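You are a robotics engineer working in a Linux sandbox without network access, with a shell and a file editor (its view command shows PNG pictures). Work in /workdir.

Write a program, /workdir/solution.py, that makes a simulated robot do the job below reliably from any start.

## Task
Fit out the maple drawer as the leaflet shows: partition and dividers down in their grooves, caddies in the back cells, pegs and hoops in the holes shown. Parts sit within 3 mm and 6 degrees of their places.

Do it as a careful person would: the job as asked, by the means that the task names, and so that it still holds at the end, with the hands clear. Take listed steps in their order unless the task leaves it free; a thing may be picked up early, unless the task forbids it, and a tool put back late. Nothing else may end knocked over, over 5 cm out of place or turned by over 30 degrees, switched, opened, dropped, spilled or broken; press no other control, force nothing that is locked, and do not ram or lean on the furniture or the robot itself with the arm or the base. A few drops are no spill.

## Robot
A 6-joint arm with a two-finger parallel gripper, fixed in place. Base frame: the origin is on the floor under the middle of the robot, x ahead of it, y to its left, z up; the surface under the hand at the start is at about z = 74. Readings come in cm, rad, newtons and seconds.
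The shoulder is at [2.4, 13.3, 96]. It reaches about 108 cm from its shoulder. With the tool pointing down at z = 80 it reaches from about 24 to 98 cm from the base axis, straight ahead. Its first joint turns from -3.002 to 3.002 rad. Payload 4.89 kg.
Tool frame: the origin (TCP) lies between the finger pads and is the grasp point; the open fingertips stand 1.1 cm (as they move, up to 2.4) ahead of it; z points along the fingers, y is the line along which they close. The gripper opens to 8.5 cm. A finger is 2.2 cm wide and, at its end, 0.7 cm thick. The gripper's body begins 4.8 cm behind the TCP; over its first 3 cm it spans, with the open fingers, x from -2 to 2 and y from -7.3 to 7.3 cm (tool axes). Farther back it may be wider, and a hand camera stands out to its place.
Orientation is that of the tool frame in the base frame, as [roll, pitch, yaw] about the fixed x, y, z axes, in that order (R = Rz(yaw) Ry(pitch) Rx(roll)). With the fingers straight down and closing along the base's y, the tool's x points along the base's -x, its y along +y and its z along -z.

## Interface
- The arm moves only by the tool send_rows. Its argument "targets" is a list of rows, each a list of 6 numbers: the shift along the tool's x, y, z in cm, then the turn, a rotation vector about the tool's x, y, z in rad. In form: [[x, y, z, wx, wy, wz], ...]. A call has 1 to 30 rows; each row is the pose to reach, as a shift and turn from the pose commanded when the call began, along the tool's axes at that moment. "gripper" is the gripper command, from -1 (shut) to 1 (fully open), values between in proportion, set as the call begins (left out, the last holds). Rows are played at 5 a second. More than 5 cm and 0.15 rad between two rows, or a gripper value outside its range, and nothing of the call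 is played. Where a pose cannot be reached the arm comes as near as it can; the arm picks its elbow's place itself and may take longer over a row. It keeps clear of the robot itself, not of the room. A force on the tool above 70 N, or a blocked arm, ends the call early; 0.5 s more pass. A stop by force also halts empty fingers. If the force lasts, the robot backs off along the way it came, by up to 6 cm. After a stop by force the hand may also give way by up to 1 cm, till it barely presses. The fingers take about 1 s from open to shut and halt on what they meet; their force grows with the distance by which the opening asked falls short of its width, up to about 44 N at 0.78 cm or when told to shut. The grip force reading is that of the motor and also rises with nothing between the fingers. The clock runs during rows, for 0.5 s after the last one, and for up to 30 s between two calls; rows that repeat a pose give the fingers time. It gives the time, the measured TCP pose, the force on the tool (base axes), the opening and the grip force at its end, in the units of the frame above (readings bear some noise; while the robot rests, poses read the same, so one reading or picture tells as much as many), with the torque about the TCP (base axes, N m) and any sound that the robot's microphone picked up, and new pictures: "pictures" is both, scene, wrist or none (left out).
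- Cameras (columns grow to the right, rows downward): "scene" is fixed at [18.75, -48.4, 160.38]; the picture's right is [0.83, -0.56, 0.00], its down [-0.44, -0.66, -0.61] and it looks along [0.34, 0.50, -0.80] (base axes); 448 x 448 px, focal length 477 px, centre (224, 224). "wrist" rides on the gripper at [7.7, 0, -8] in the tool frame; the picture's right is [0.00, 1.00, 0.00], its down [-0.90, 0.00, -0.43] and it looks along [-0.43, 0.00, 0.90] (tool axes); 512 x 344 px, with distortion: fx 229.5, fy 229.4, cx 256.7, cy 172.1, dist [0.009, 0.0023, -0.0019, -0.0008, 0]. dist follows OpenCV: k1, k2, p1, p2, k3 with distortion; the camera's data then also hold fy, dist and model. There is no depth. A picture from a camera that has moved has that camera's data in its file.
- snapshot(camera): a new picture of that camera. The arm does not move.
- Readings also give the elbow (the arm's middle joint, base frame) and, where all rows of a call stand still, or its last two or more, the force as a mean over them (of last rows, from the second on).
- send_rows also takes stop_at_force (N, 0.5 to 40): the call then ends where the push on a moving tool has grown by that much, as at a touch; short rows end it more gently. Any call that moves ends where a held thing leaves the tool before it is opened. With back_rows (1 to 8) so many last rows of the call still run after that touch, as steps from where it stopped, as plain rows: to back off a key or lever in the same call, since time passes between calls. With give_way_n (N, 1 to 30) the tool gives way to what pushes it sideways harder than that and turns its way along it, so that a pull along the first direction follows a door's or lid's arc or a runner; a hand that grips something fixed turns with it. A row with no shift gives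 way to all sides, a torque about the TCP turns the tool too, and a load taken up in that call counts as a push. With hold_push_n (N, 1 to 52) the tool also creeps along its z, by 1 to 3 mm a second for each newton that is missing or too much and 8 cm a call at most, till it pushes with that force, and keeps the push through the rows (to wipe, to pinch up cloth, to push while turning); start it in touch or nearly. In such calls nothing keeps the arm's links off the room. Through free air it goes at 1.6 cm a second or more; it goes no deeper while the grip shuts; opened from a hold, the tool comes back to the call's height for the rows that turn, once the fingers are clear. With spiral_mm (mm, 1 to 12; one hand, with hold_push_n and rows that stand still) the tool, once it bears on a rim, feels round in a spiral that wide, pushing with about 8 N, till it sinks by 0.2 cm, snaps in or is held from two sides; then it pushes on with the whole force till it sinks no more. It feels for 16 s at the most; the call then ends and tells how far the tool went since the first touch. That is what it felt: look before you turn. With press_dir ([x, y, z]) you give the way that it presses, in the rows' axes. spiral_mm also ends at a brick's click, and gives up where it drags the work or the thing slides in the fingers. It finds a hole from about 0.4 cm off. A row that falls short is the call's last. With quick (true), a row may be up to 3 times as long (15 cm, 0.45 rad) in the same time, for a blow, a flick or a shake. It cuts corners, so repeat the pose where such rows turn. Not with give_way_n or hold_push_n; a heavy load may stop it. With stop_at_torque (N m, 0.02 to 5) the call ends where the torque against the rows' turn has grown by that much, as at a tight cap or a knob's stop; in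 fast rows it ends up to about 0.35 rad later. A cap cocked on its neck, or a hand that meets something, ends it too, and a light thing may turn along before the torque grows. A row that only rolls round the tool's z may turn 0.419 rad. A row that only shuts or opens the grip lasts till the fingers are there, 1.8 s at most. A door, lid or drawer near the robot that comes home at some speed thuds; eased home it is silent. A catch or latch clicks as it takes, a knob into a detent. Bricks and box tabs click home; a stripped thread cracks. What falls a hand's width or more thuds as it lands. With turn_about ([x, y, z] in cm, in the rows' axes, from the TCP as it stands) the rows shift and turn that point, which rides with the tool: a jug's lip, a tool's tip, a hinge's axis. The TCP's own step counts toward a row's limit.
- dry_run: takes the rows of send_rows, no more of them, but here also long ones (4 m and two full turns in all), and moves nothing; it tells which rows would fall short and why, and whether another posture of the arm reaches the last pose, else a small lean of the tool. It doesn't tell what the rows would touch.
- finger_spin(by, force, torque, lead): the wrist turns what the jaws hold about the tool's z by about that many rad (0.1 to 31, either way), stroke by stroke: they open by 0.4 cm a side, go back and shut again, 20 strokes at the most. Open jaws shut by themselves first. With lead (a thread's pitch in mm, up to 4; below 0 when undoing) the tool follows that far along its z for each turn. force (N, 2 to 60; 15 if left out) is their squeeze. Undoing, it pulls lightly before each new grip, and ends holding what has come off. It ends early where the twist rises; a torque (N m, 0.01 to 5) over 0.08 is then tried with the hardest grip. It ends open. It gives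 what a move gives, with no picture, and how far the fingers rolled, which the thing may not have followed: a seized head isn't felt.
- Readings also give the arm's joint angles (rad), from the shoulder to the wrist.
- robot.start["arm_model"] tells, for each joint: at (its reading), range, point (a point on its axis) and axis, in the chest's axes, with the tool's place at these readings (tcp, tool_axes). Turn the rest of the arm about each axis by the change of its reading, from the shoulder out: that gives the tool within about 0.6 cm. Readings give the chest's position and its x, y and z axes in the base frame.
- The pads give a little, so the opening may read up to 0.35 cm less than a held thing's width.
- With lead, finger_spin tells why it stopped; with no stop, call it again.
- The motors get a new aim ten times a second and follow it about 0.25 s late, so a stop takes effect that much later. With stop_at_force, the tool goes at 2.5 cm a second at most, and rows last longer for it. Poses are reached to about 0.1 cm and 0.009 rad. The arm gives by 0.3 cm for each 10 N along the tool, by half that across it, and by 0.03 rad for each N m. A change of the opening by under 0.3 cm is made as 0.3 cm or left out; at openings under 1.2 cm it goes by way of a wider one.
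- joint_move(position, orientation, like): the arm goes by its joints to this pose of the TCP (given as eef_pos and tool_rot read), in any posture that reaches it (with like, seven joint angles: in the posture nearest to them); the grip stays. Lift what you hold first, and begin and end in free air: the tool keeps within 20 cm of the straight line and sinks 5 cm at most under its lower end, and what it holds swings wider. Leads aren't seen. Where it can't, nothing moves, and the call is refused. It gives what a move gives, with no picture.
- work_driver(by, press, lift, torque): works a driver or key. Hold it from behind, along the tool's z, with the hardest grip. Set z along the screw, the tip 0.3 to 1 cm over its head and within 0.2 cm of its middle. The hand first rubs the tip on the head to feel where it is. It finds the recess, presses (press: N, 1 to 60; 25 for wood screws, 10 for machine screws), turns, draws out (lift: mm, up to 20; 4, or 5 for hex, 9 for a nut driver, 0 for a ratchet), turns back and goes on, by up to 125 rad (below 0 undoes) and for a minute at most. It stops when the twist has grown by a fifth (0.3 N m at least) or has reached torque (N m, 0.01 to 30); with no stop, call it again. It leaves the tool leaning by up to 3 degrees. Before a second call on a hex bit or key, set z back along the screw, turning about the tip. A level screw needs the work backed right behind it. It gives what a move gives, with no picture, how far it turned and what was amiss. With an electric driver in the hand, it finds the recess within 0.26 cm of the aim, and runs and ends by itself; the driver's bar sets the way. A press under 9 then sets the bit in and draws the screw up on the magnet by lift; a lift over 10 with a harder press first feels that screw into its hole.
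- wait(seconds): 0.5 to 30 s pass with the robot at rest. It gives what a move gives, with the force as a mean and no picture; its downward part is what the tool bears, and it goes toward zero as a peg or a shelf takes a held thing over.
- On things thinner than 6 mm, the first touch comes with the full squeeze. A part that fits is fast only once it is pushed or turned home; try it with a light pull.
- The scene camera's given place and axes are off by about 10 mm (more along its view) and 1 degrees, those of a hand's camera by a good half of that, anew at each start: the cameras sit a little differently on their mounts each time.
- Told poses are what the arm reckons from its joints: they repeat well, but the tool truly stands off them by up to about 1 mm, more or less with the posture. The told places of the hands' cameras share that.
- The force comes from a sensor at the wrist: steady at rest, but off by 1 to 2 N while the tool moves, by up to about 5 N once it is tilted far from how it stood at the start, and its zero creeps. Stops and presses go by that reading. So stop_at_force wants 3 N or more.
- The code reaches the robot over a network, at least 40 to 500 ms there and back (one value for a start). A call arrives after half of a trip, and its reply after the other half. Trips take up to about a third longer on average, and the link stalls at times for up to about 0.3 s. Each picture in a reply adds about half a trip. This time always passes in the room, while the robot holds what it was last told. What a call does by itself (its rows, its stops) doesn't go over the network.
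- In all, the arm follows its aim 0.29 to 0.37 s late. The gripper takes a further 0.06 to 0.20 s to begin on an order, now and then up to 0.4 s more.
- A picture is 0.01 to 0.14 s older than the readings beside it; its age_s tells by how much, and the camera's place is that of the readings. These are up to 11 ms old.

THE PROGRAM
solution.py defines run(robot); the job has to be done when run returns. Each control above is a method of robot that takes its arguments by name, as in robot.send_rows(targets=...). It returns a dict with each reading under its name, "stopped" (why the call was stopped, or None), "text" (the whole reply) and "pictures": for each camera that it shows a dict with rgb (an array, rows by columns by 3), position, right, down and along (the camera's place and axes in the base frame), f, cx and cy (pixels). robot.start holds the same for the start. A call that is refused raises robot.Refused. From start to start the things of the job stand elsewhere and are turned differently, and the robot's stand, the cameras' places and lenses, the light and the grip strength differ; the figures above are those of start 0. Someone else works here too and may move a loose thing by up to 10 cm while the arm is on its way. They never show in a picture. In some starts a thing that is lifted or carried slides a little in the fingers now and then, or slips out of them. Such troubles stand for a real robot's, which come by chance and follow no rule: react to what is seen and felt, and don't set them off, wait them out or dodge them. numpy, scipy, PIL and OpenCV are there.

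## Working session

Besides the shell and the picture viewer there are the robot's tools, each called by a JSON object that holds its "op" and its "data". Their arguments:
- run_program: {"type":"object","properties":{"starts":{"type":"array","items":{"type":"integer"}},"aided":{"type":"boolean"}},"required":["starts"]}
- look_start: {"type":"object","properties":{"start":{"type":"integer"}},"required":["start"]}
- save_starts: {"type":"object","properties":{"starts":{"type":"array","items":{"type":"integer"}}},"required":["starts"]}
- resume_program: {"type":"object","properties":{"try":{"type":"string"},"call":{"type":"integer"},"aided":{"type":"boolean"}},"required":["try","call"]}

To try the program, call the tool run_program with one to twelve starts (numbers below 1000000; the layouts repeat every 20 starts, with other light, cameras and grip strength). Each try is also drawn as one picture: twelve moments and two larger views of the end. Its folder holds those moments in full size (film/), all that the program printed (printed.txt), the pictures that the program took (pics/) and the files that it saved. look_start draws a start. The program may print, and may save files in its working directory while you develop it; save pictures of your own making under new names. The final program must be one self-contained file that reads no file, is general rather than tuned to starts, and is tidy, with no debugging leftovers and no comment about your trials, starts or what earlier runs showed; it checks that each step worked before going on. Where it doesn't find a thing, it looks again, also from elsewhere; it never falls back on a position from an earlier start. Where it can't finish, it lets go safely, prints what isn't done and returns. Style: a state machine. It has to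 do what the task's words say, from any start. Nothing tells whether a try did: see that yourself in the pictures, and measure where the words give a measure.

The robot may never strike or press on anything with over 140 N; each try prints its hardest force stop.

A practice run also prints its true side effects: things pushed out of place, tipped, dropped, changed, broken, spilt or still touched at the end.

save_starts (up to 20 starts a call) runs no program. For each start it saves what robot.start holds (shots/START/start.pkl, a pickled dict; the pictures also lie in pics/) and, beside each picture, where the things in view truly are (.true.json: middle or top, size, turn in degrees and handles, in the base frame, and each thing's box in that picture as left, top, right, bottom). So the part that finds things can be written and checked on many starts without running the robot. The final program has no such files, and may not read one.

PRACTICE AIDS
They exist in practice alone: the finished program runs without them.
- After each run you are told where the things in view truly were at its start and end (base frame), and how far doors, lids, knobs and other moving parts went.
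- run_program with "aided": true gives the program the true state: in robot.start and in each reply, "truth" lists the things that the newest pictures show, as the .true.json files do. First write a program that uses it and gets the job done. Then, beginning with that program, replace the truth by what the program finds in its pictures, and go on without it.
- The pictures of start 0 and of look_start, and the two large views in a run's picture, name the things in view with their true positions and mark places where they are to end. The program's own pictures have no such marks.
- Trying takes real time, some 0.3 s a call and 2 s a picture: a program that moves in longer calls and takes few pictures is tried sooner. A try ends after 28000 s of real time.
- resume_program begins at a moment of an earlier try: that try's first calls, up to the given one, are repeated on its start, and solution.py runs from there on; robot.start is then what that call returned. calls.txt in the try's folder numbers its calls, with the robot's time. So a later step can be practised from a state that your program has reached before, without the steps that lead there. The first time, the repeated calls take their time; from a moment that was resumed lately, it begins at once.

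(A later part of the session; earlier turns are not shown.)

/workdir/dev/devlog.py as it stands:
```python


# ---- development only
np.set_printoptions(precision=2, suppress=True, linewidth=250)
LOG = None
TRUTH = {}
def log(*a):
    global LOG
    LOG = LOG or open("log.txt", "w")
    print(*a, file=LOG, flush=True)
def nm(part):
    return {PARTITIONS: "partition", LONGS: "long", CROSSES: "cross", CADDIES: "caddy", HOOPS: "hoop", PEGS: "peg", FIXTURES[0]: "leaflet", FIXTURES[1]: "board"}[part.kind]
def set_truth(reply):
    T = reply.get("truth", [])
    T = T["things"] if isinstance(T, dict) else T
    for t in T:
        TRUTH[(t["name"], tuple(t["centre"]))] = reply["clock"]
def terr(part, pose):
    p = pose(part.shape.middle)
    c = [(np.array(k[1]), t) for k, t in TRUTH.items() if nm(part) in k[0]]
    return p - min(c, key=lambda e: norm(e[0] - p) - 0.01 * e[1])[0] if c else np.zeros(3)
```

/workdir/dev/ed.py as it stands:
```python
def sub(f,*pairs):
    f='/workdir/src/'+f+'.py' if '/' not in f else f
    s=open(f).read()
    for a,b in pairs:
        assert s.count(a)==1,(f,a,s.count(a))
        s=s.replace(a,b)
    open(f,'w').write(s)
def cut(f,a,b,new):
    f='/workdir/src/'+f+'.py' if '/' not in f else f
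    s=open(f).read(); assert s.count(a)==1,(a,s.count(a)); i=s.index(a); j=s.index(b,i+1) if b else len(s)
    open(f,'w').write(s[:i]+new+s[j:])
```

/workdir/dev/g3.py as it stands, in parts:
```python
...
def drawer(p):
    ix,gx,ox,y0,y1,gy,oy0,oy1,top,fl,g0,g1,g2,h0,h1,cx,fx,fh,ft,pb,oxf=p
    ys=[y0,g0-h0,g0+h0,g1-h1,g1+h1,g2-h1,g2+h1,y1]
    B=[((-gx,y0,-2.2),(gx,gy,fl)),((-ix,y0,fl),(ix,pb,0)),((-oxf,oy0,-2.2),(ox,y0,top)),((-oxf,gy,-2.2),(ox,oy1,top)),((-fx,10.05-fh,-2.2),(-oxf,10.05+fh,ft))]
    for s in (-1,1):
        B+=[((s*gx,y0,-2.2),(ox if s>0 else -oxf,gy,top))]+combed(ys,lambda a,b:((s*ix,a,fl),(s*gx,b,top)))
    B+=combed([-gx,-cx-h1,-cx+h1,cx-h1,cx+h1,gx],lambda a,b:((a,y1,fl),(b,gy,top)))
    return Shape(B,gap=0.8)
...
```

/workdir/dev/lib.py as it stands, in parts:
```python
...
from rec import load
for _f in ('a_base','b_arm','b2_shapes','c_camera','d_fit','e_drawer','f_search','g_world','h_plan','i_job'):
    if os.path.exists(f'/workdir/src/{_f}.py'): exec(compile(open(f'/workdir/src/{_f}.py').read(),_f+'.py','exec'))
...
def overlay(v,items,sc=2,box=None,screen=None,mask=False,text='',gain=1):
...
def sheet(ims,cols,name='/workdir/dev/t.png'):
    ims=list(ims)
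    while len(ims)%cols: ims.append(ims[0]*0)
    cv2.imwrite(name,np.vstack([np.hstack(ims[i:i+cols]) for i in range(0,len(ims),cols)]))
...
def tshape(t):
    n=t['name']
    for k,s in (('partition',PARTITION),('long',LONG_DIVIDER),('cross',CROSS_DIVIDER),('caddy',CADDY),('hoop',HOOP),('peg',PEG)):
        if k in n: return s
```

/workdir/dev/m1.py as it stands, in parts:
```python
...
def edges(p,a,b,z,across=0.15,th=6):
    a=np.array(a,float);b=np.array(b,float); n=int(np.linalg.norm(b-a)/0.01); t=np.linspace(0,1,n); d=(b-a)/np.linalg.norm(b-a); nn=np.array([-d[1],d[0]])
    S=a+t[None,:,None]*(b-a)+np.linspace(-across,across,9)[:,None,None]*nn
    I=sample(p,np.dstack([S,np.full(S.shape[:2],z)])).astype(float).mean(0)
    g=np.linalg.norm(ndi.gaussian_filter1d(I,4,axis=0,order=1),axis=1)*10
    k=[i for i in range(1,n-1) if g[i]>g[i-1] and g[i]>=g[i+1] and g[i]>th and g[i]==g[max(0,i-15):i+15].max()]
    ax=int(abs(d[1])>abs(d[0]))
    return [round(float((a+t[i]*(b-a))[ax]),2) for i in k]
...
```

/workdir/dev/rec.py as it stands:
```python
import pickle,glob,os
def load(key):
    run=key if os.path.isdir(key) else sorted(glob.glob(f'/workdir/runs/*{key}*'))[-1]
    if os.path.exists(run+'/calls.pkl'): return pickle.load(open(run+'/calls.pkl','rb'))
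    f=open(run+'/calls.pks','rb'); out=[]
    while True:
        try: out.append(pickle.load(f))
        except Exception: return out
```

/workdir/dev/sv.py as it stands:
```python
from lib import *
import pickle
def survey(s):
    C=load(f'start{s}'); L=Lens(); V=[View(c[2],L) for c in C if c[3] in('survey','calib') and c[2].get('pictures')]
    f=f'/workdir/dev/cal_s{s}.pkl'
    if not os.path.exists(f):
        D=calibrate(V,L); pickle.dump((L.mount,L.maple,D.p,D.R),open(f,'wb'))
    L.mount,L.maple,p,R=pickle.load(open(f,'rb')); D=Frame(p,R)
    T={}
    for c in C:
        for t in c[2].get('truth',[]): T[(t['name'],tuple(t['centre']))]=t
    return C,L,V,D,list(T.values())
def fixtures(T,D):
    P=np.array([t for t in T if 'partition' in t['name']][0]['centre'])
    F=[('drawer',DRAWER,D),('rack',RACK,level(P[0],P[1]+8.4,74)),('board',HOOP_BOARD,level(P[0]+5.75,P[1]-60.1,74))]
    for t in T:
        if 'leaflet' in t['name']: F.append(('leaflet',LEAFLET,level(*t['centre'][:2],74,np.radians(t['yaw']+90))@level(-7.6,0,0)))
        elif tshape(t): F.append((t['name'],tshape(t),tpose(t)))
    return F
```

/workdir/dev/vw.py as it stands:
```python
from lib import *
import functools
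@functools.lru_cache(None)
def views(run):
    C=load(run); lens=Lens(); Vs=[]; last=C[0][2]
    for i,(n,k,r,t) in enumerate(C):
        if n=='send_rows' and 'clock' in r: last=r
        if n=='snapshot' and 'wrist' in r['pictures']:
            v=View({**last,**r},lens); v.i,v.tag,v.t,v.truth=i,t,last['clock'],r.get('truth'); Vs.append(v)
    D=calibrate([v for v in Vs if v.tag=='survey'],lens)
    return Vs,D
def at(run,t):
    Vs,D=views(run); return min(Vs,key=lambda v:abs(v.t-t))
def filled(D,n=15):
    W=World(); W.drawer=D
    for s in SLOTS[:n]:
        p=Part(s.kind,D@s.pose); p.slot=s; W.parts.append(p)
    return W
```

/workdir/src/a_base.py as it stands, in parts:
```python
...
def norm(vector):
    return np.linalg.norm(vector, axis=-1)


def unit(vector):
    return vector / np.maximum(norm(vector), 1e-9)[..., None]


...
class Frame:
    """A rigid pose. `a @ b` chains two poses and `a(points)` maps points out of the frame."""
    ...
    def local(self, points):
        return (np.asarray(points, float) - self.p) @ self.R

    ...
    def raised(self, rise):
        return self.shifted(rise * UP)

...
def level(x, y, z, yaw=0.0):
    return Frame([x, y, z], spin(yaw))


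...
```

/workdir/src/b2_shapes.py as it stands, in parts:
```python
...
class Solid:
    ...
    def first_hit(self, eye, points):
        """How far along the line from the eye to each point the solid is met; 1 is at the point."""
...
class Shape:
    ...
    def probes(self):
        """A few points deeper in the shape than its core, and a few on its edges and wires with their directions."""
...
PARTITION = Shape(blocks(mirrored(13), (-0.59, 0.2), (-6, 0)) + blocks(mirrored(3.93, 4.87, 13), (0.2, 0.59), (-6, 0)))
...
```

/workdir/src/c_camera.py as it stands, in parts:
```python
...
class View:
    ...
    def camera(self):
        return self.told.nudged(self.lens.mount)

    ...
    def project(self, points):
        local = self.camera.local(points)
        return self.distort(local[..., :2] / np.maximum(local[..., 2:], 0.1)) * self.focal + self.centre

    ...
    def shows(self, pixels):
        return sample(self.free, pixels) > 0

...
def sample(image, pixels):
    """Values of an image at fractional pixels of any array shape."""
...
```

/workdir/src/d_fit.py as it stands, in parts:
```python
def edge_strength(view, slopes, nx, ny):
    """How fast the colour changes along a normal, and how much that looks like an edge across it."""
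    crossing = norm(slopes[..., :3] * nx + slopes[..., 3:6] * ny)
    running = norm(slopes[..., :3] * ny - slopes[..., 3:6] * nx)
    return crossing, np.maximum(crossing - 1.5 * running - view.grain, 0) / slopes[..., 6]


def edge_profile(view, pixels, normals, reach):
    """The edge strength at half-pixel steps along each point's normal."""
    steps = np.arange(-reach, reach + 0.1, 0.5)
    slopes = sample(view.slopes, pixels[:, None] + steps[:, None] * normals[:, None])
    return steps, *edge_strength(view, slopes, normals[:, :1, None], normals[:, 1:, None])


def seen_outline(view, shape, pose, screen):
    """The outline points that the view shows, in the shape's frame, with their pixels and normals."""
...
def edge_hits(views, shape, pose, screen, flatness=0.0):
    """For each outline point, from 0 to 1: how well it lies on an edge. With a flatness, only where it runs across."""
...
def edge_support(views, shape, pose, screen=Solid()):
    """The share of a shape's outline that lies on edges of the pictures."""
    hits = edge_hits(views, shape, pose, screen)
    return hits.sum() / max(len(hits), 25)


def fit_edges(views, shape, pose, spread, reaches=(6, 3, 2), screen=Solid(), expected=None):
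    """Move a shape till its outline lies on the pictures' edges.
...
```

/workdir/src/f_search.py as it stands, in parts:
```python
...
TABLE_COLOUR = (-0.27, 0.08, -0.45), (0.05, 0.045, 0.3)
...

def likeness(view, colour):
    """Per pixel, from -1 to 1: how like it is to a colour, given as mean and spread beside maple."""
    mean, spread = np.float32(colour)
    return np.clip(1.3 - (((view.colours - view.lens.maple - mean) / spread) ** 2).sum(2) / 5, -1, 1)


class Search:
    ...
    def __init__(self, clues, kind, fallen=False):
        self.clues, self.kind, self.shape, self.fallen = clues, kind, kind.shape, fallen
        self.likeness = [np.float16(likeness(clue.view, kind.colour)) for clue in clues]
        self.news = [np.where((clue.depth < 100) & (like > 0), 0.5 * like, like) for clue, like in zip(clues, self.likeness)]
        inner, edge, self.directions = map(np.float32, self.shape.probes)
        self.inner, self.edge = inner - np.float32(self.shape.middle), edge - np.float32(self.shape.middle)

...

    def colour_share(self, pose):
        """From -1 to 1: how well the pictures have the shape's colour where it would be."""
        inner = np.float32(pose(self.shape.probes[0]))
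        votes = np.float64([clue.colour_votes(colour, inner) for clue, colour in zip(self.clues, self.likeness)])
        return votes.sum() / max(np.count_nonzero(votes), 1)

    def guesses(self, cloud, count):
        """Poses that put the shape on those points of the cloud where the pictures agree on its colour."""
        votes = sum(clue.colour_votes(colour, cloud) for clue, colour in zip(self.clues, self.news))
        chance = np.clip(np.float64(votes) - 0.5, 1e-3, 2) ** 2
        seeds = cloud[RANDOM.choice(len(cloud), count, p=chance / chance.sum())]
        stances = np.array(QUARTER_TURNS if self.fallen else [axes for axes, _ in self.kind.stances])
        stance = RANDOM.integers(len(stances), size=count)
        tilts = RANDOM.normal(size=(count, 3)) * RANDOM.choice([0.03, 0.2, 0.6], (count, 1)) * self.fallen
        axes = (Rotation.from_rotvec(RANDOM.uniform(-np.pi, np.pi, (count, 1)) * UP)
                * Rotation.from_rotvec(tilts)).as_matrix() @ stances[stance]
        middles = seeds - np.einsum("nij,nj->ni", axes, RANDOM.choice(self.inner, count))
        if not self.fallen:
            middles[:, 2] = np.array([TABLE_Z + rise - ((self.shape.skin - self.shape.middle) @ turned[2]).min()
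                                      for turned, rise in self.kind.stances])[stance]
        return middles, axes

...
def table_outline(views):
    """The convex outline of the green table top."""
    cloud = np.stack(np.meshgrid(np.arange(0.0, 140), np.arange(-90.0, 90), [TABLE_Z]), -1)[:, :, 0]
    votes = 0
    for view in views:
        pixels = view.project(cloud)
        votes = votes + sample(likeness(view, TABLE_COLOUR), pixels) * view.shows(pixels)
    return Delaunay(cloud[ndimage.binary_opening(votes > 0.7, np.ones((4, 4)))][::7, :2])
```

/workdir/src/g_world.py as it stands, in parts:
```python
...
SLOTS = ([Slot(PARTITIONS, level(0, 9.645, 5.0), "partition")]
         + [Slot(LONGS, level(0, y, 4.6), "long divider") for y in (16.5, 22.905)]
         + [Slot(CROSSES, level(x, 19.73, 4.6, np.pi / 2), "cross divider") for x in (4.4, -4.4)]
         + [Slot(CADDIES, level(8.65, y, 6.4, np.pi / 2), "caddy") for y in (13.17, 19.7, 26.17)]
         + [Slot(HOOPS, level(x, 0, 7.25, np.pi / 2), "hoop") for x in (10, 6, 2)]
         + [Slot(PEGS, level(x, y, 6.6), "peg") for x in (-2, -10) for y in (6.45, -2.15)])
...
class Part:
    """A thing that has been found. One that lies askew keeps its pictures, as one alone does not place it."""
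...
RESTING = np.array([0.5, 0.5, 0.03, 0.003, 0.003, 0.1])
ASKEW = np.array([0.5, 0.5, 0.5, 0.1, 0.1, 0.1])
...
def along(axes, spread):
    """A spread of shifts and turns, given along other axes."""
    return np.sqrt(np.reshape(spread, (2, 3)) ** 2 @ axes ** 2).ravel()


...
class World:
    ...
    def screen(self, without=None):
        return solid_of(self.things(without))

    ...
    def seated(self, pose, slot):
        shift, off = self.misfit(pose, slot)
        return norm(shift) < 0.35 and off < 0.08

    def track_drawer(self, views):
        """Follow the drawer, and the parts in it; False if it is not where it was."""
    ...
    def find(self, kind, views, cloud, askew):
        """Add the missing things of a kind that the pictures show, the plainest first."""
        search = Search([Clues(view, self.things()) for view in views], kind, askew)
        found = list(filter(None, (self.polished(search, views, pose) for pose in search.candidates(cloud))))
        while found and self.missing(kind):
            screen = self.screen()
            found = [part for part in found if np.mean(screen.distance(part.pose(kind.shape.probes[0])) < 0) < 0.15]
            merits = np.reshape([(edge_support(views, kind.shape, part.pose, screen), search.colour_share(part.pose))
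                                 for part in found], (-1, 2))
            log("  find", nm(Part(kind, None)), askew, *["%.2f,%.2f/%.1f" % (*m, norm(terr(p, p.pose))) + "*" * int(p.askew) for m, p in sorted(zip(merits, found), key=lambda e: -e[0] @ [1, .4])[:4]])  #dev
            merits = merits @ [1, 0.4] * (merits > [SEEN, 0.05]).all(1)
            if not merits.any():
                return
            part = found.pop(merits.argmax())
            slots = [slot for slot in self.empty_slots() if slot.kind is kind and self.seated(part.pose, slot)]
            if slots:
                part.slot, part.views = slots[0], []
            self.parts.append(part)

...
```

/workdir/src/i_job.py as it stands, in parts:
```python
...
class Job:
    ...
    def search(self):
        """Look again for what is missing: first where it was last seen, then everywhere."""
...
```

View /workdir/dev/t.png

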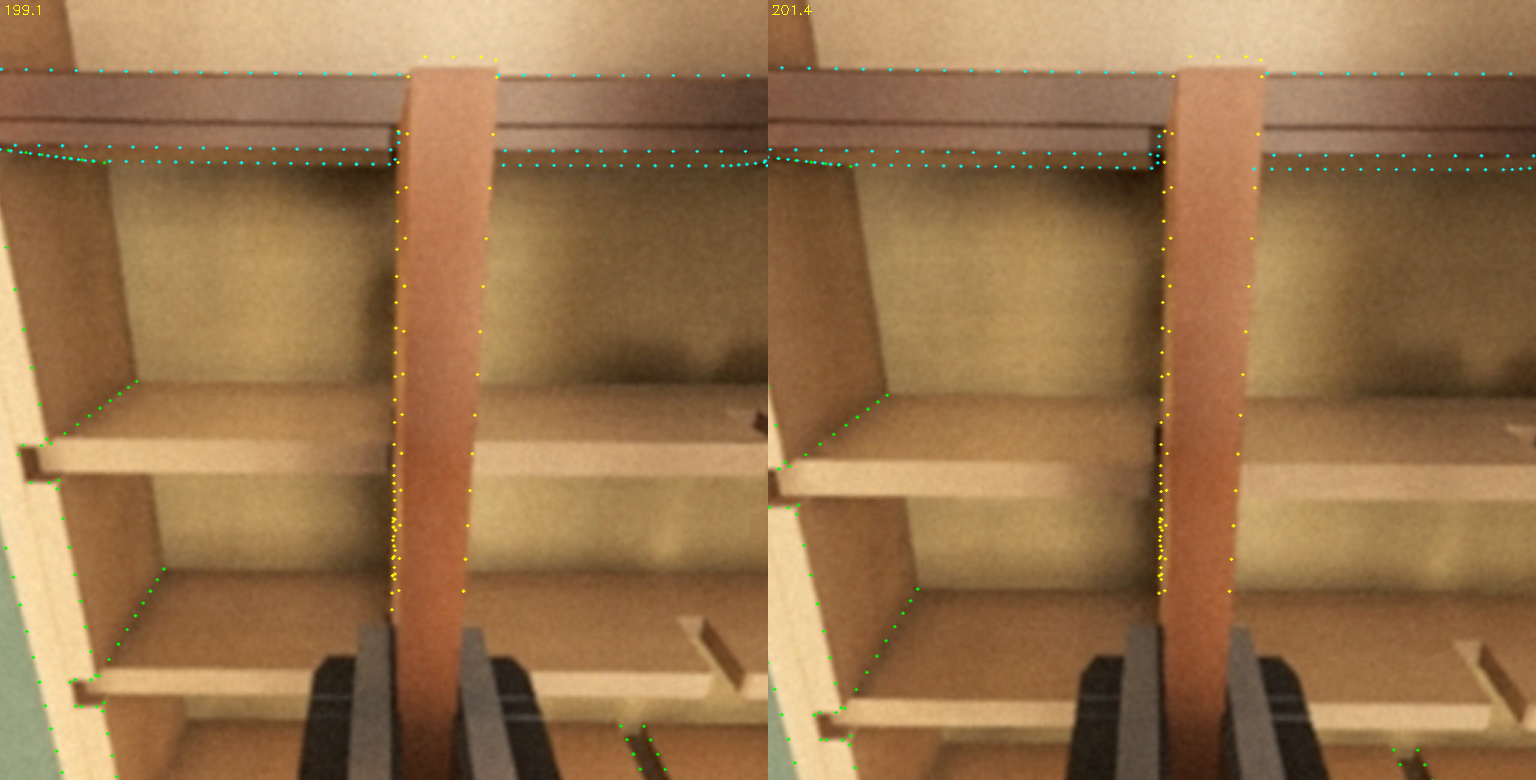

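```bash
cd /workdir; cat > dev/u5.py <<'E'
import sys; sys.path[:0]=['/workdir/dev']
from vw import *
import lib,io,re
ims=[]
for run in sorted(glob.glob('/workdir/runs/013*')):
    Vs,D=views(run); views.cache_clear()
    n=0
    for a,b in zip(Vs,Vs[1:]):
        if b.tag=='release':
            if n<3 and a.tag=='centre':
                slot=SLOTS[n]; row=[]
                for v in (a,b):
                    W=filled(D,n); lib.LOG=io.StringIO()
                    p=Part(slot.kind,D@slot.pose); W.parts.append(p); W.track_drawer([v]); W.track_drawer([v])
                    g=W.drawer@slot.pose
                    # scan lengthwise: strength of crosswise edges
                    xs=np.arange(-.4,.41,.02); sc=[]
                    pose=fit_edges([v],p.shape,g,[0,.1,.02,0,0,.003],(3,2),W.screen(p))
                    for x in xs:
                        q=pose@Frame([x,0,0]); pts,px,nr=seen_outline(v,p.shape,q,W.screen(p))
                        d=v.project(q(pts+[.05,0,0]))-px; k=(np.abs((unit(d)*nr).sum(1))>.8)&(pts[:,2]>-.05)
                        sl=sample(v.slopes,px[k]); sc.append(edge_strength(v,sl,nr[k,:1],nr[k,1:])[1].sum())
                    f=fit_edges([v],p.shape,g,along(g.R,RESTING),(7,4,2),W.screen(p))
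                    row+=['%s fit %.2f scan %.2f (%.2f,n%d)'%(v.tag,g.local(f.p)[0],xs[np.argmax(sc)],max(sc),k.sum())]
                    if n==0 and run[-2:] in ('66','60'): ims.append(overlay(v,[(p.shape,g)],sc=4,box=(200,20,96,200),screen=W.screen(p),gain=1.8,text=run[-2:]+v.tag))
                B=[x for x in b.truth if 'drawer' in x['name']][0]; TD=level(*B['centre'][:2],76.22,D.yaw)@level(1.905,-10.05,0)
                X_=min((x for x in b.truth if tshape(x) is slot.kind.shape),key=lambda x:norm(np.array(x['centre'])-g.p))
                print(run[-2:],n,*row,'truth %.2f'%(TD@slot.pose).local(X_['centre'])[0],'tool %.2f'%g.local(a.tool.p)[0],sep=' | ')
            n+=1
sheet(ims,4)
E
python dev/u5.py
```

```text
60 | 0 | centre fit -0.02 scan -0.02 (1.18,n4) | release fit 0.02 scan 0.00 (1.57,n8) | truth 0.09 | tool -0.00
60 | 1 | centre fit -0.05 scan -0.04 (2.74,n9) | release fit 0.01 scan 0.00 (3.82,n12) | truth 0.10 | tool 0.03
60 | 2 | centre fit 0.01 scan 0.02 (3.01,n9) | release fit 0.04 scan 0.04 (3.98,n12) | truth 0.20 | tool 0.04
62 | 0 | centre fit 0.12 scan -0.40 (0.00,n4) | release fit 0.04 scan 0.22 (0.35,n8) | truth 0.09 | tool -1.48
62 | 1 | centre fit 0.01 scan -0.32 (0.01,n3) | release fit -0.46 scan -0.40 (0.00,n6) | truth -0.18 | tool -1.70
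62 | 2 | centre fit -0.11 scan -0.10 (0.00,n0) | release fit -0.16 scan 0.34 (0.01,n6) | truth -0.46 | tool -2.05
63 | 0 | centre fit 0.03 scan 0.00 (1.37,n8) | release fit 0.05 scan 0.22 (1.66,n8) | truth 0.19 | tool 0.05
63 | 1 | centre fit -0.11 scan -0.12 (2.49,n12) | release fit -0.09 scan -0.10 (3.83,n12) | truth 0.03 | tool -0.04
63 | 2 | centre fit -0.02 scan -0.04 (2.49,n12) | release fit -0.01 scan -0.02 (3.48,n12) | truth 0.17 | tool 0.06
64 | 0 | centre fit 0.03 scan 0.04 (1.11,n4) | release fit 0.05 scan 0.06 (2.17,n8) | truth 0.09 | tool 0.12
64 | 1 | centre fit -0.04 scan -0.06 (2.20,n10) | release fit -0.03 scan -0.06 (3.83,n12) | truth 0.10 | tool -0.00
64 | 2 | centre fit 0.05 scan 0.02 (2.30,n10) | release fit 0.07 scan 0.04 (3.68,n12) | truth 0.10 | tool 0.11
65 | 0 | centre fit 0.02 scan 0.06 (0.96,n6) | release fit 0.15 scan 0.22 (2.26,n8) | truth 0.11 | tool 0.20
65 | 1 | centre fit -0.10 scan -0.12 (2.40,n9) | release fit -0.07 scan -0.08 (4.16,n12) | truth -0.02 | tool 0.00
65 | 2 | centre fit -0.02 scan -0.04 (1.71,n9) | release fit -0.00 scan -0.04 (3.62,n12) | truth 0.07 | tool 0.06
66 | 0 | centre fit -0.01 scan -0.10 (0.76,n8) | release fit 0.12 scan 0.12 (2.01,n8) | truth 0.10 | tool 0.13
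66 | 1 | centre fit -0.14 scan -0.16 (2.39,n12) | release fit -0.09 scan -0.10 (3.21,n12) | truth 0.04 | tool -0.04
66 | 2 | centre fit -0.01 scan -0.02 (2.33,n12) | release fit 0.00 scan -0.02 (3.16,n12) | truth 0.09 | tool 0.08
67 | 0 | centre fit -0.04 scan -0.06 (1.02,n8) | release fit -0.01 scan 0.20 (1.72,n8) | truth -0.00 | tool 0.06
67 | 1 | centre fit -0.07 scan -0.08 (2.68,n12) | release fit 0.05 scan 0.00 (3.00,n12) | truth 0.09 | tool 0.12
67 | 2 | centre fit -0.02 scan -0.06 (1.51,n9) | release fit 0.01 scan -0.04 (1.74,n12) | truth 0.09 | tool 0.49
68 | 0 | centre fit 0.01 scan 0.04 (0.75,n8) | release fit -0.31 scan -0.22 (1.22,n13) | truth -0.11 | tool -0.14
68 | 1 | centre fit 0.04 scan 0.04 (2.05,n12) | release fit 0.02 scan 0.02 (2.49,n15) | truth -0.05 | tool -0.06
68 | 2 | centre fit -0.03 scan -0.02 (2.25,n12) | release fit -0.03 scan -0.02 (2.37,n15) | truth -0.19 | tool -0.10
69 | 0 | centre fit -0.04 scan -0.08 (1.07,n8) | release fit -0.00 scan 0.22 (1.53,n8) | truth -0.00 | tool 0.03
69 | 1 | centre fit 0.05 scan 0.04 (2.20,n12) | release fit 0.03 scan 0.02 (2.91,n12) | truth 0.15 | tool 0.13
69 | 2 | centre fit 0.01 scan 0.02 (2.34,n12) | release fit 0.02 scan -0.02 (2.77,n12) | truth 0.10 | tool 0.14
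70 | 0 | centre fit 0.04 scan 0.02 (1.71,n8) | release fit 0.08 scan 0.24 (1.83,n8) | truth 0.10 | tool 0.03
70 | 1 | centre fit -0.08 scan -0.10 (2.90,n12) | release fit -0.06 scan -0.06 (4.67,n12) | truth -0.01 | tool -0.01
70 | 2 | centre fit 0.03 scan 0.04 (3.34,n12) | release fit 0.04 scan 0.06 (4.09,n12) | truth 0.18 | tool 0.05
71 | 0 | centre fit -0.00 scan 0.00 (1.72,n8) | release fit 0.01 scan 0.22 (2.16,n8) | truth 0.10 | tool 0.07
71 | 1 | centre fit -0.07 scan -0.08 (2.53,n12) | release fit -0.08 scan -0.06 (3.57,n12) | truth 0.05 | tool -0.03
71 | 2 | centre fit -0.02 scan -0.04 (3.07,n12) | release fit -0.01 scan -0.02 (3.54,n12) | truth 0.11 | tool -0.01
72 | 0 | centre fit -0.02 scan -0.04 (2.17,n8) | release fit 0.01 scan -0.04 (2.18,n8) | truth 0.09 | tool -0.01
72 | 1 | centre fit 0.00 scan 0.00 (2.50,n12) | release fit 0.03 scan 0.04 (4.36,n12) | truth 0.13 | tool 0.11
72 | 2 | centre fit -0.02 scan -0.04 (2.95,n12) | release fit -0.01 scan -0.04 (5.01,n12) | truth 0.07 | tool 0.01
```

View /workdir/dev/t.png

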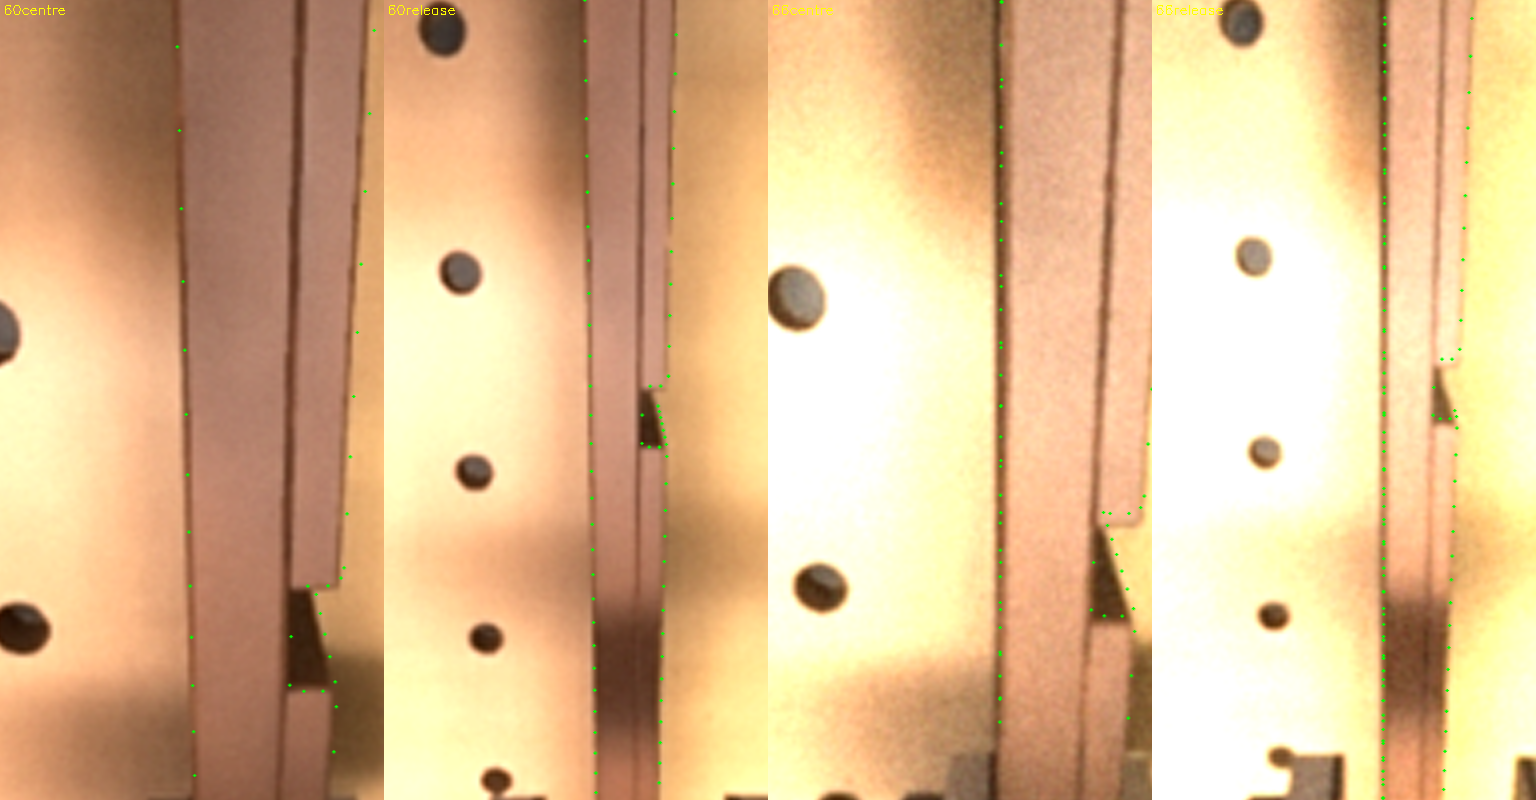

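```bash
cd /workdir; cat > dev/u6.py <<'E'
import sys; sys.path[:0]=['/workdir/dev']
from vw import *
Vs,D=views('013_start66')
v=[v for v in Vs if v.tag=='centre'][0]
W=filled(D,0); slot=SLOTS[0]; p=Part(slot.kind,D@slot.pose); W.parts.append(p); W.track_drawer([v]); g=W.drawer@slot.pose
pts,px,nr=seen_outline(v,p.shape,g,W.screen(p))
k=(np.abs(nr[:,1])>.3)
st,cr,s=edge_profile(v,px[k],nr[k],6)
for a,b,n,c in zip(pts[k],px[k],nr[k],s): print(a,b,n,(c[::2]*100).round().astype(int))
print(g.local(v.camera.p))
P=PARTITION.edges[0]; print(P[(np.abs(P[:,0]+4.4)<.6)&(P[:,2]>-.1)])
E
python dev/u6.py
```

```text
   drawer edges [-0.   -0.   -0.98] sup 0.48 n 17 [16] [-0.04  0.02  0.42]
[-4.87  0.32  0.  ] [285.04 147.85] [ 0. -1.] [0 0 0 0 1 1 0 0 0 0 0 0 0]
[-4.87  0.47  0.  ] [289.75 147.85] [ 0. -1.] [0 4 9 6 2 3 0 0 0 0 0 0 0]
[-4.87  0.59 -0.15] [292.66 146.41] [ 0.92 -0.39] [0 0 0 0 0 0 2 1 1 1 1 0 0]
[-3.93  0.32  0.  ] [283.61 173.48] [ 0. -1.] [ 0  1  8 19 27 25 15  4  0  0  0  0  0]
[-3.93  0.47  0.  ] [288.08 173.49] [ 0. -1.] [ 0  0  4 17 20  7  0  0  0  0  0  0  0]
[3.93 0.32 0.  ] [275.56 317.52] [ 0. -1.] [ 0  0  0  0 15 35 36 21  6  0  0  0  0]
[3.93 0.47 0.  ] [278.72 317.54] [ 0. -1.] [0 0 0 0 0 0 0 0 0 0 0 0 0]
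[4.87 0.32 0.  ] [274.9  329.37] [ 0. -1.] [ 0  0  0  0  2  3 19 38 37 15  0  0  0]
[4.87 0.47 0.  ] [277.96 329.38] [ 0. -1.] [ 0  0  0  0  0  0 12 17  0  0  0  0  0]
[-7.35 -0.6   7.24]
[[-4.87 -0.59  0.  ]
 [-4.43 -0.59  0.  ]
 [-3.99 -0.59  0.  ]
 [-4.43  0.2   0.  ]
 [-3.99  0.2   0.  ]
 [-4.87  0.32  0.  ]
 [-4.87  0.47  0.  ]
 [-3.93  0.32  0.  ]
 [-3.93  0.47  0.  ]]
```

```bash
cd /workdir; cat > dev/u7.py <<'E'
import sys; sys.path[:0]=['/workdir/dev']
from vw import *
Vs,D=views('013_start66')
a=[v for v in Vs if v.tag=='centre'][0]; b=[v for v in Vs if v.tag=='grasp'][0]; c=[v for v in Vs if v.tag=='release'][0]
Vs,D=views('013_start60')
d=[v for v in Vs if v.tag=='grasp'][-2];e=[v for v in Vs if v.tag=='align'][-3];f=[v for v in Vs if v.tag=='grasp'][6]
sheet([overlay(v,[],sc=2,box=(130,150,256,194),mask=True,gain=1.8) for v in (a,b,c,d,e,f)],3)
E
python dev/u7.py
```

```text
(no output)
```

View /workdir/dev/t.png

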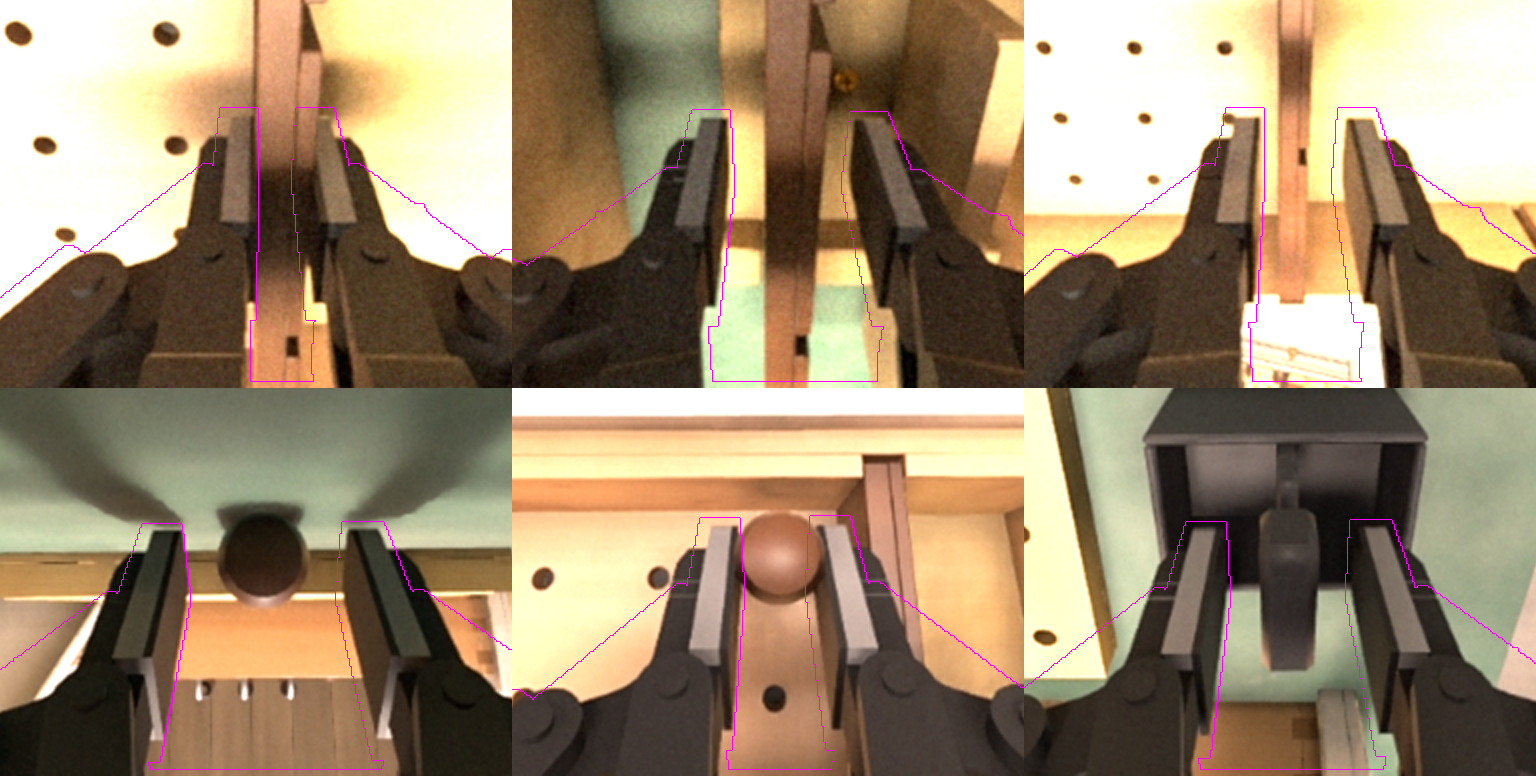

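```bash
cd /workdir; cat > dev/u8.py <<'E'
import sys; sys.path[:0]=['/workdir/dev']
from vw import *
import lib,io,collections
R=collections.defaultdict(list)
for run in sorted(glob.glob('/workdir/runs/013*')):
    if run[-2:] in ('62',): continue
    Vs,D=views(run); views.cache_clear()
    n=0; lib.LOG=io.StringIO()
    rel=[v for v in Vs if v.tag=='release'][:15]; ins=[v for v in Vs if v.tag=='inspect'][:3]
    for n,vs in [(k+1,[v]) for k,v in enumerate(rel)]+([(15,ins)] if ins else []):
        W=filled(D,n); W.track_drawer(vs)
        for k,slot in enumerate(SLOTS):
            if k<n-1 and len(vs)==1: continue
            p=W.parts[k] if k<n else None
            g=W.drawer@slot.pose; sc=W.screen(p)
            f=fit_edges(vs,slot.kind.shape,g,[.15,.15,.05,.003,.003,.01],(3,2),sc)
            h=edge_hits(vs,slot.kind.shape,f,sc)
            if len(h)>50: R[slot.name,'absent' if k>=n else 'release' if len(vs)==1 else 'inspect'].append((h.mean(),run[-2:],norm(f.p-g.p)))
for k in sorted(R): 
    a=np.array([x[0] for x in R[k]]); print(k,len(a),np.percentile(a,[0,5,50,95,100]),'shift max %.2f'%max(x[2] for x in R[k]), sorted(R[k])[0 if k[1]!='absent' else -1][1])
E
python dev/u8.py
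```

```text
('caddy', 'absent') 183 [0.   0.02 0.17 0.49 0.66] shift max 0.48 72
('caddy', 'inspect') 21 [0.39 0.4  0.51 0.63 0.63] shift max 0.26 67
('caddy', 'release') 27 [0.44 0.5  0.59 0.66 0.68] shift max 0.14 64
('cross divider', 'absent') 76 [0.01 0.03 0.09 0.19 0.31] shift max 0.14 67
('cross divider', 'inspect') 14 [0.73 0.73 0.83 0.88 0.89] shift max 0.13 63
('cross divider', 'release') 19 [0.73 0.77 0.89 0.9  0.92] shift max 0.09 64
('hoop', 'absent') 129 [0.   0.01 0.08 0.25 0.31] shift max 0.35 70
('hoop', 'inspect') 21 [0.52 0.52 0.6  0.66 0.68] shift max 0.09 60
('hoop', 'release') 25 [0.45 0.54 0.61 0.7  0.71] shift max 0.08 68
('long divider', 'absent') 33 [0.   0.   0.01 0.1  0.2 ] shift max 0.22 60
('long divider', 'inspect') 14 [0.74 0.77 0.81 0.86 0.87] shift max 0.12 67
('long divider', 'release') 22 [0.79 0.81 0.88 0.91 0.92] shift max 0.09 64
('partition', 'inspect') 7 [0.69 0.69 0.72 0.76 0.77] shift max 0.17 72
('partition', 'release') 11 [0.59 0.62 0.78 0.83 0.84] shift max 0.16 65
('peg', 'absent') 175 [0.   0.   0.03 0.11 0.19] shift max 0.16 60
('peg', 'inspect') 28 [0.65 0.65 0.78 0.87 0.88] shift max 0.07 63
('peg', 'release') 30 [0.71 0.74 0.78 0.84 0.87] shift max 0.12 64
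```

```bash
cd /workdir; python - <<'E'
import sys; sys.path[:0]=['dev']
from ed import *
sub('f_search',
('''def likeness(view, colour):
    """Per pixel, from -1 to 1: how like it is to a colour, given as mean and spread beside maple."""
    mean, spread = np.float32(colour)
    return np.clip(1.3 - (((view.colours - view.lens.maple - mean) / spread) ** 2).sum(2) / 5, -1, 1)
''','''def likeness(view, colour, pixels=None):
    """Per pixel, from -1 to 1: how like it is to a colour, given as mean and spread beside maple."""
    mean, spread = np.float32(colour)
    colours = view.colours if pixels is None else sample(view.colours, pixels)
    return np.clip(1.3 - (((colours - view.lens.maple - mean) / spread) ** 2).sum(-1) / 5, -1, 1)


def colour_share(views, kind, pose, screen):
    """From -1 to 1: how well the pictures have a kind's colour where a thing of that kind would be."""
    points, votes = pose(kind.shape.probes[0]), []
    for view in views:
        pixels = view.project(points)
        seen = view.shows(pixels) & (screen.first_hit(view.camera.p, points) >= 1)
        votes += list(likeness(view, kind.colour, pixels[seen & (view.camera.local(points)[:, 2] > 3)]))
    return sum(votes) / max(len(votes), 1)
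'''),
('''        self.likeness = [np.float16(likeness(clue.view, kind.colour)) for clue in clues]
        self.news = [np.where((clue.depth < 100) & (like > 0), 0.5 * like, like) for clue, like in zip(clues, self.likeness)]
''','''        likes = [np.float16(likeness(clue.view, kind.colour)) for clue in clues]
        self.news = [np.where((clue.depth < 100) & (like > 0), 0.5 * like, like) for clue, like in zip(clues, likes)]
'''),
('sample(likeness(view, TABLE_COLOUR), pixels)','likeness(view, TABLE_COLOUR, pixels)'))
cut('f_search','    def colour_share(self, pose):','    def guesses','')
sub('g_world',('''            merits = np.reshape([(edge_support(views, kind.shape, part.pose, screen), search.colour_share(part.pose))
                                 for part in found], (-1, 2))''','''            merits = np.reshape([(edge_support(views, kind.shape, part.pose, screen),
                                  colour_share(views, kind, part.pose, screen)) for part in found], (-1, 2))'''))
E
sed -i 's/append((h.mean(),run/append((colour_share(vs,slot.kind,f,sc),run/' dev/u8.py; python dev/u8.py
```

```text
('caddy', 'absent') 183 [-1.   -1.   -1.   -1.   -0.97] shift max 0.48 68
('caddy', 'inspect') 21 [-0.47 -0.39  0.05  0.32  0.34] shift max 0.26 71
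('caddy', 'release') 27 [0.05 0.26 0.52 0.75 0.77] shift max 0.14 64
('cross divider', 'absent') 76 [-1.   -0.98 -0.84 -0.46 -0.07] shift max 0.14 71
('cross divider', 'inspect') 14 [-0.11 -0.09  0.17  0.57  0.57] shift max 0.13 71
('cross divider', 'release') 19 [-0.64 -0.64  0.57  0.67  0.68] shift max 0.09 68
('hoop', 'absent') 129 [-1. -1. -1.  0.  0.] shift max 0.35 72
('hoop', 'inspect') 21 [0.59 0.62 0.84 0.93 0.93] shift max 0.09 71
('hoop', 'release') 25 [0.31 0.5  0.8  0.97 0.97] shift max 0.08 70
('long divider', 'absent') 33 [0.41 0.59 0.75 0.87 0.91] shift max 0.22 70
('long divider', 'inspect') 14 [0.62 0.64 0.71 0.76 0.78] shift max 0.12 60
('long divider', 'release') 22 [0.12 0.24 0.6  0.76 0.91] shift max 0.09 68
('partition', 'inspect') 7 [0.48 0.48 0.53 0.59 0.6 ] shift max 0.17 60
('partition', 'release') 11 [0.37 0.38 0.47 0.52 0.53] shift max 0.16 66
('peg', 'absent') 175 [-1.   -0.88 -0.02  0.68  0.78] shift max 0.16 70
('peg', 'inspect') 28 [0.16 0.25 0.54 0.79 0.81] shift max 0.07 71
('peg', 'release') 30 [-0.03  0.1   0.58  0.9   0.91] shift max 0.12 71
```

```bash
cd /workdir; cat > dev/u9.py <<'E'
import sys; sys.path[:0]=['/workdir/dev']
from vw import *
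import lib,io,collections
VAR={'old':(RESTING,(7,4,2)),'a':([.2,.06,.1,.002,.002,.002],(5,3,2)),'b':([.2,.06,.03,.002,.002,.002],(5,3,2)),'c':([.2,.06,.3,.002,.002,.002],(5,3,2))}
R=collections.defaultdict(list); Q=collections.defaultdict(list)
for run in sorted(glob.glob('/workdir/runs/013*')):
    if run[-2:] in ('62',): continue
    Vs,D=views(run); views.cache_clear(); lib.LOG=io.StringIO()
    n=0
    for a,b in zip(Vs,Vs[1:]):
        if b.tag=='release' and n<15:
            slot=SLOTS[n]
            if n<3 and a.tag=='centre':
                row={k:[] for k in VAR}
                for v in (a,b):
                    W=filled(D,n+1); p=W.parts[n]; W.track_drawer([b]); W.track_drawer([v]); g=W.drawer@slot.pose
                    for k,(s,r) in VAR.items(): row[k].append(g.local(fit_edges([v],p.shape,g,s,r,W.screen(p)).p)[[0,2]])
                for k in VAR: R[min(n,1),k].append(np.ravel(row[k]))
                if n==0: print(run[-2:],*[np.ravel(row[k]) for k in VAR])
            W=filled(D,n+1); p=W.parts[n]; W.track_drawer([b]); g=W.drawer@slot.pose; sc=W.screen(p)
            f=fit_edges([b],p.shape,g,[.15,.1,.05,.003,.003,.01],(3,2),sc); s=edge_support([b],p.shape,f,sc)
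            o=fit_edges([b],p.shape,g.raised(.5),ASKEW,(5,3,2),sc); so=edge_support([b],p.shape,o,sc)
            Q[slot.name].append((so-s) if not W.seated(o,slot) else -1)
            n+=1
for k in sorted(R):
    a=np.array(R[k]); print(k,'diff mean %.3f sd %.3f'%((a[:,0]-a[:,2]).mean(),(a[:,0]-a[:,2]).std()),'z',a[:,[1,3]].mean(0),a[:,[1,3]].std(0))
for k in Q: print(k,np.sort(Q[k])[-5:])
E
python dev/u9.py
```

```text
60 [-0.02 -0.    0.02 -0.  ] [-0.01 -0.01  0.04  0.03] [-0.01 -0.    0.01 -0.  ] [-0.01 -0.01 -0.    0.24]
63 [ 0.03 -0.    0.05 -0.  ] [ 0.05 -0.04  0.05  0.  ] [ 0.03 -0.01  0.05 -0.  ] [ 0.08 -0.12  0.    0.22]
64 [ 0.03 -0.01  0.05 -0.  ] [ 0.05 -0.06  0.05 -0.01] [ 0.02 -0.01  0.05 -0.  ] [ 0.09 -0.13  0.04  0.12]
65 [0.02 0.01 0.15 0.  ] [0.06 0.06 0.11 0.11] [-0.    0.01  0.14  0.  ] [-0.04  0.3  -0.09  0.28]
66 [-0.01  0.01  0.12  0.  ] [0.01 0.06 0.08 0.1 ] [-0.    0.01  0.11  0.  ] [-0.06  0.31 -0.01  0.2 ]
67 [-0.04  0.   -0.01  0.  ] [-0.02 -0.04  0.04  0.05] [-0.04  0.    0.01 -0.  ] [ 0.   -0.07 -0.02  0.16]
68 [ 0.01 -0.   -0.31  0.  ] [ 0.03  0.03 -0.05  0.02] [ 0.01  0.   -0.02  0.  ] [0.03 0.04 0.01 0.25]
69 [-0.04 -0.   -0.    0.  ] [-0.04 -0.01 -0.01  0.05] [-0.05 -0.   -0.02  0.  ] [ 0.   -0.07 -0.08  0.28]
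70 [ 0.04 -0.    0.08  0.  ] [ 0.05 -0.01  0.08  0.04] [ 0.04 -0.    0.08  0.  ] [ 0.05 -0.02  0.02  0.25]
71 [-0.   -0.01  0.01 -0.  ] [ 0.01 -0.03  0.02  0.02] [ 0.   -0.01  0.01  0.  ] [ 0.03 -0.1  -0.01  0.19]
72 [-0.02 -0.    0.01 -0.  ] [-0.01 -0.03  0.02 -0.02] [-0.02 -0.01  0.01 -0.  ] [ 0.   -0.04 -0.03  0.22]
(0, 'a') diff mean -0.023 sd 0.038 z [-0.01  0.04] [0.04 0.04]
(0, 'b') diff mean -0.039 sd 0.047 z [-0.  0.] [0. 0.]
(0, 'c') diff mean 0.032 sd 0.036 z [0.01 0.22] [0.15 0.05]
(0, 'old') diff mean -0.015 sd 0.112 z [-0.  0.] [0.01 0.  ]
(1, 'a') diff mean -0.003 sd 0.030 z [-0.04  0.01] [0.03 0.02]
(1, 'b') diff mean -0.013 sd 0.033 z [-0.  0.] [0. 0.]
(1, 'c') diff mean 0.015 sd 0.034 z [-0.06  0.01] [0.03 0.03]
(1, 'old') diff mean -0.015 sd 0.033 z [-0.  0.] [0. 0.]
partition [0.   0.05 0.09 0.11 0.22]
long divider [0.02 0.03 0.03 0.08 0.11]
cross divider [0.   0.01 0.01 0.06 0.11]
caddy [-1.   -1.   -0.13  0.05  0.13]
hoop [0.01 0.01 0.01 0.07 0.08]
peg [-0.05  0.01  0.01  0.05  0.14]
```

```bash
cd /workdir; cat dev/t6.py dev/data.py dev/t5.py | cut -c1-260; grep -h "held" runs/013*/log.txt | awk '{print $2}' | sort | uniq -c
```

```text
import sys; sys.path[:0]=['/workdir/dev']
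from data import *
import lib, time, collections
lib.LOG=open('/dev/null','w')
KIND={'partition':PARTITIONS,'long':LONGS,'cross':CROSSES,'caddy':CADDIES,'hoop':HOOPS,'peg':PEGS}
CASES={'none':[0,0,0,0,0,0],'z.5':[0,0,-.5,0,0,0],'z1.7':[0,0,-1.7,0,0,0],'p.06':[0,0,0,0,.06,0],'p-.25':[0,0,0,0,-.25,0],'zp':[0,0,-.8,0,.15,0]}
res=collections.defaultdict(list); t0=time.time(); N=0; ALL=[]
for key in RUNS[int(sys.argv[1]):int(sys.argv[2])]:
    C,L,D=cached(key); done=collections.Counter()
    for i,(n,k,r,t) in enumerate(C):
        if not t.endswith('carry') or not r.get('pictures') or 'wrist' not in r['pictures'] or not .5<r['width']<2.05: continue
        tool=tool_pose(r)
        T=[x for x in r['truth'] if tshape(x) and norm(np.array(x['centre'])-tool.p)<6.5 and x['foot_top_z'][0]>76.5 and 'board' not in x['name']]
        if not T: continue
        x=min(T,key=lambda x:norm(np.array(x['centre'])-tool.p)); kind=[k for k in KIND if k in x['name']][0]
        if x['tilt']>0 or done[kind]: continue
        done[kind]+=1
        v=View(r,L); W=World(); W.lens=L; W.drawer=D; p=tpose(x)
        if kind=='peg': p=Frame(p.p,tool.R@DOWN)
        part=Part(KIND[kind],p); W.parts=[part]
        h=tool.inverse()@p; ref=fit_edges([v],part.shape,p,along(h.R,[.15,.15,.05,.003,.003,.02]),(4,2,2))
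        h=tool.inverse()@ref
        for name,c in CASES.items():
            part.pose=tool.nudged(c)@h; ok=W.track_held(part,v); N+=1
            e=tool.R.T@(part.pose(2*part.shape.middle)-ref(2*part.shape.middle)); a=turn_vector(tool.R.T@part.pose.R@ref.R.T@tool.R)
            res[kind,name].append(np.r_[ok,e,a[1]*1e3]); ALL.append((kind,name,key,[(m,tool.R.T@(p(2*part.shape.middle)-ref(2*part.shape.middle)),turn_vector(tool.R.T@p.R@ref.R.T@tool.R)[1]*1e3) for m,p in W.notes]))
import pickle; pickle.dump(ALL,open('/workdir/dev/held.pkl','wb'))
print('%.2f s each'%((time.time()-t0)/N))
for (kind,name),v in sorted(res.items()):
    v=np.array(v); print('%-10s%-6s'%(kind,name),len(v),'ok %.2f'%v[:,0].mean(),'med',np.median(np.abs(v[:,1:]),0),'max',np.abs(v[:,1:]).max(0),'mean',v[:,1:].mean(0))
from lib import *
import pickle
RUNS=['007']+[f'008_start{s}' for s in range(28,40)]
def cached(key):
    f=f'/workdir/dev/cal_{key}.pkl'; C=load(key)
    if not os.path.exists(f):
        m,D=calib(C); pickle.dump((m,D.p,D.R),open(f,'wb'))
    m,p,R=pickle.load(open(f,'rb')); L=Lens(); L.mount=m; D=Frame(p,R)
    b=D(HOLES[HOLES[:,0]<9]+[2,0,0]); L.maple=np.median([sample(v.colours,v.project(b)) for v in [View(C[i][2],L) for i in (2,3,4,5,6)]],(0,1)); return C,L,D
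from sv import *
import time
class R: pass
for s in map(int,sys.argv[1:]):
    C,L,V,D,T=survey(s); TRUTH.clear()
    for c in C: set_truth(c[2])
    W=World(); W.lens=L; W.drawer=D; W.table=table_outline(V); t=time.time()
    print('=====',s)
    W.update(V[:9]); print('t',time.time()-t,[W.missing(k) for k in STOCK])
    r=R(); r.start=C[0][2]; A=Arm(r); P=Planner(A,W)
    for slot in SLOTS[-4:] if 0 else SLOTS:
        t=time.time()
        parts=[p for p in W.parts if p.kind is slot.kind and not p.slot]
        plans=[P.pick(p,W.goals(slot)) for p in parts]
        ok=[p for p in plans if p]
        if not ok: print(slot.name,'NONE',[p.middle for p in parts]); continue
        pl=min(ok,key=lambda plan: norm(plan.pick.p - W.drawer(slot.pose.p))); c,e=P.place(pl.part,pl.grip.tool.inverse(),pl.grip.width,W.goals(slot))
        print(slot.name,len(ok),len(plans),'cost %.2f'%pl.cost,pl.grip.tool.p,'open',pl.opening,'lean %.2f %.2f'%(angle(pl.pick.R[:,2],-UP),angle(e.R[:,2],-UP)),'roll %.2f %.2f'%(A.posture(pl.pick)[1],A.posture(e)[1]),pl.pick.p,'t %.1f'%(time.time()-t))
        pl.part.pose=e@pl.grip.tool.inverse(); pl.part.slot=slot
      1 -0.44
      1 [63.83
     61 caddy
     59 cross
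     51 hoop
     54 long
     41 partition
     71 peg
```

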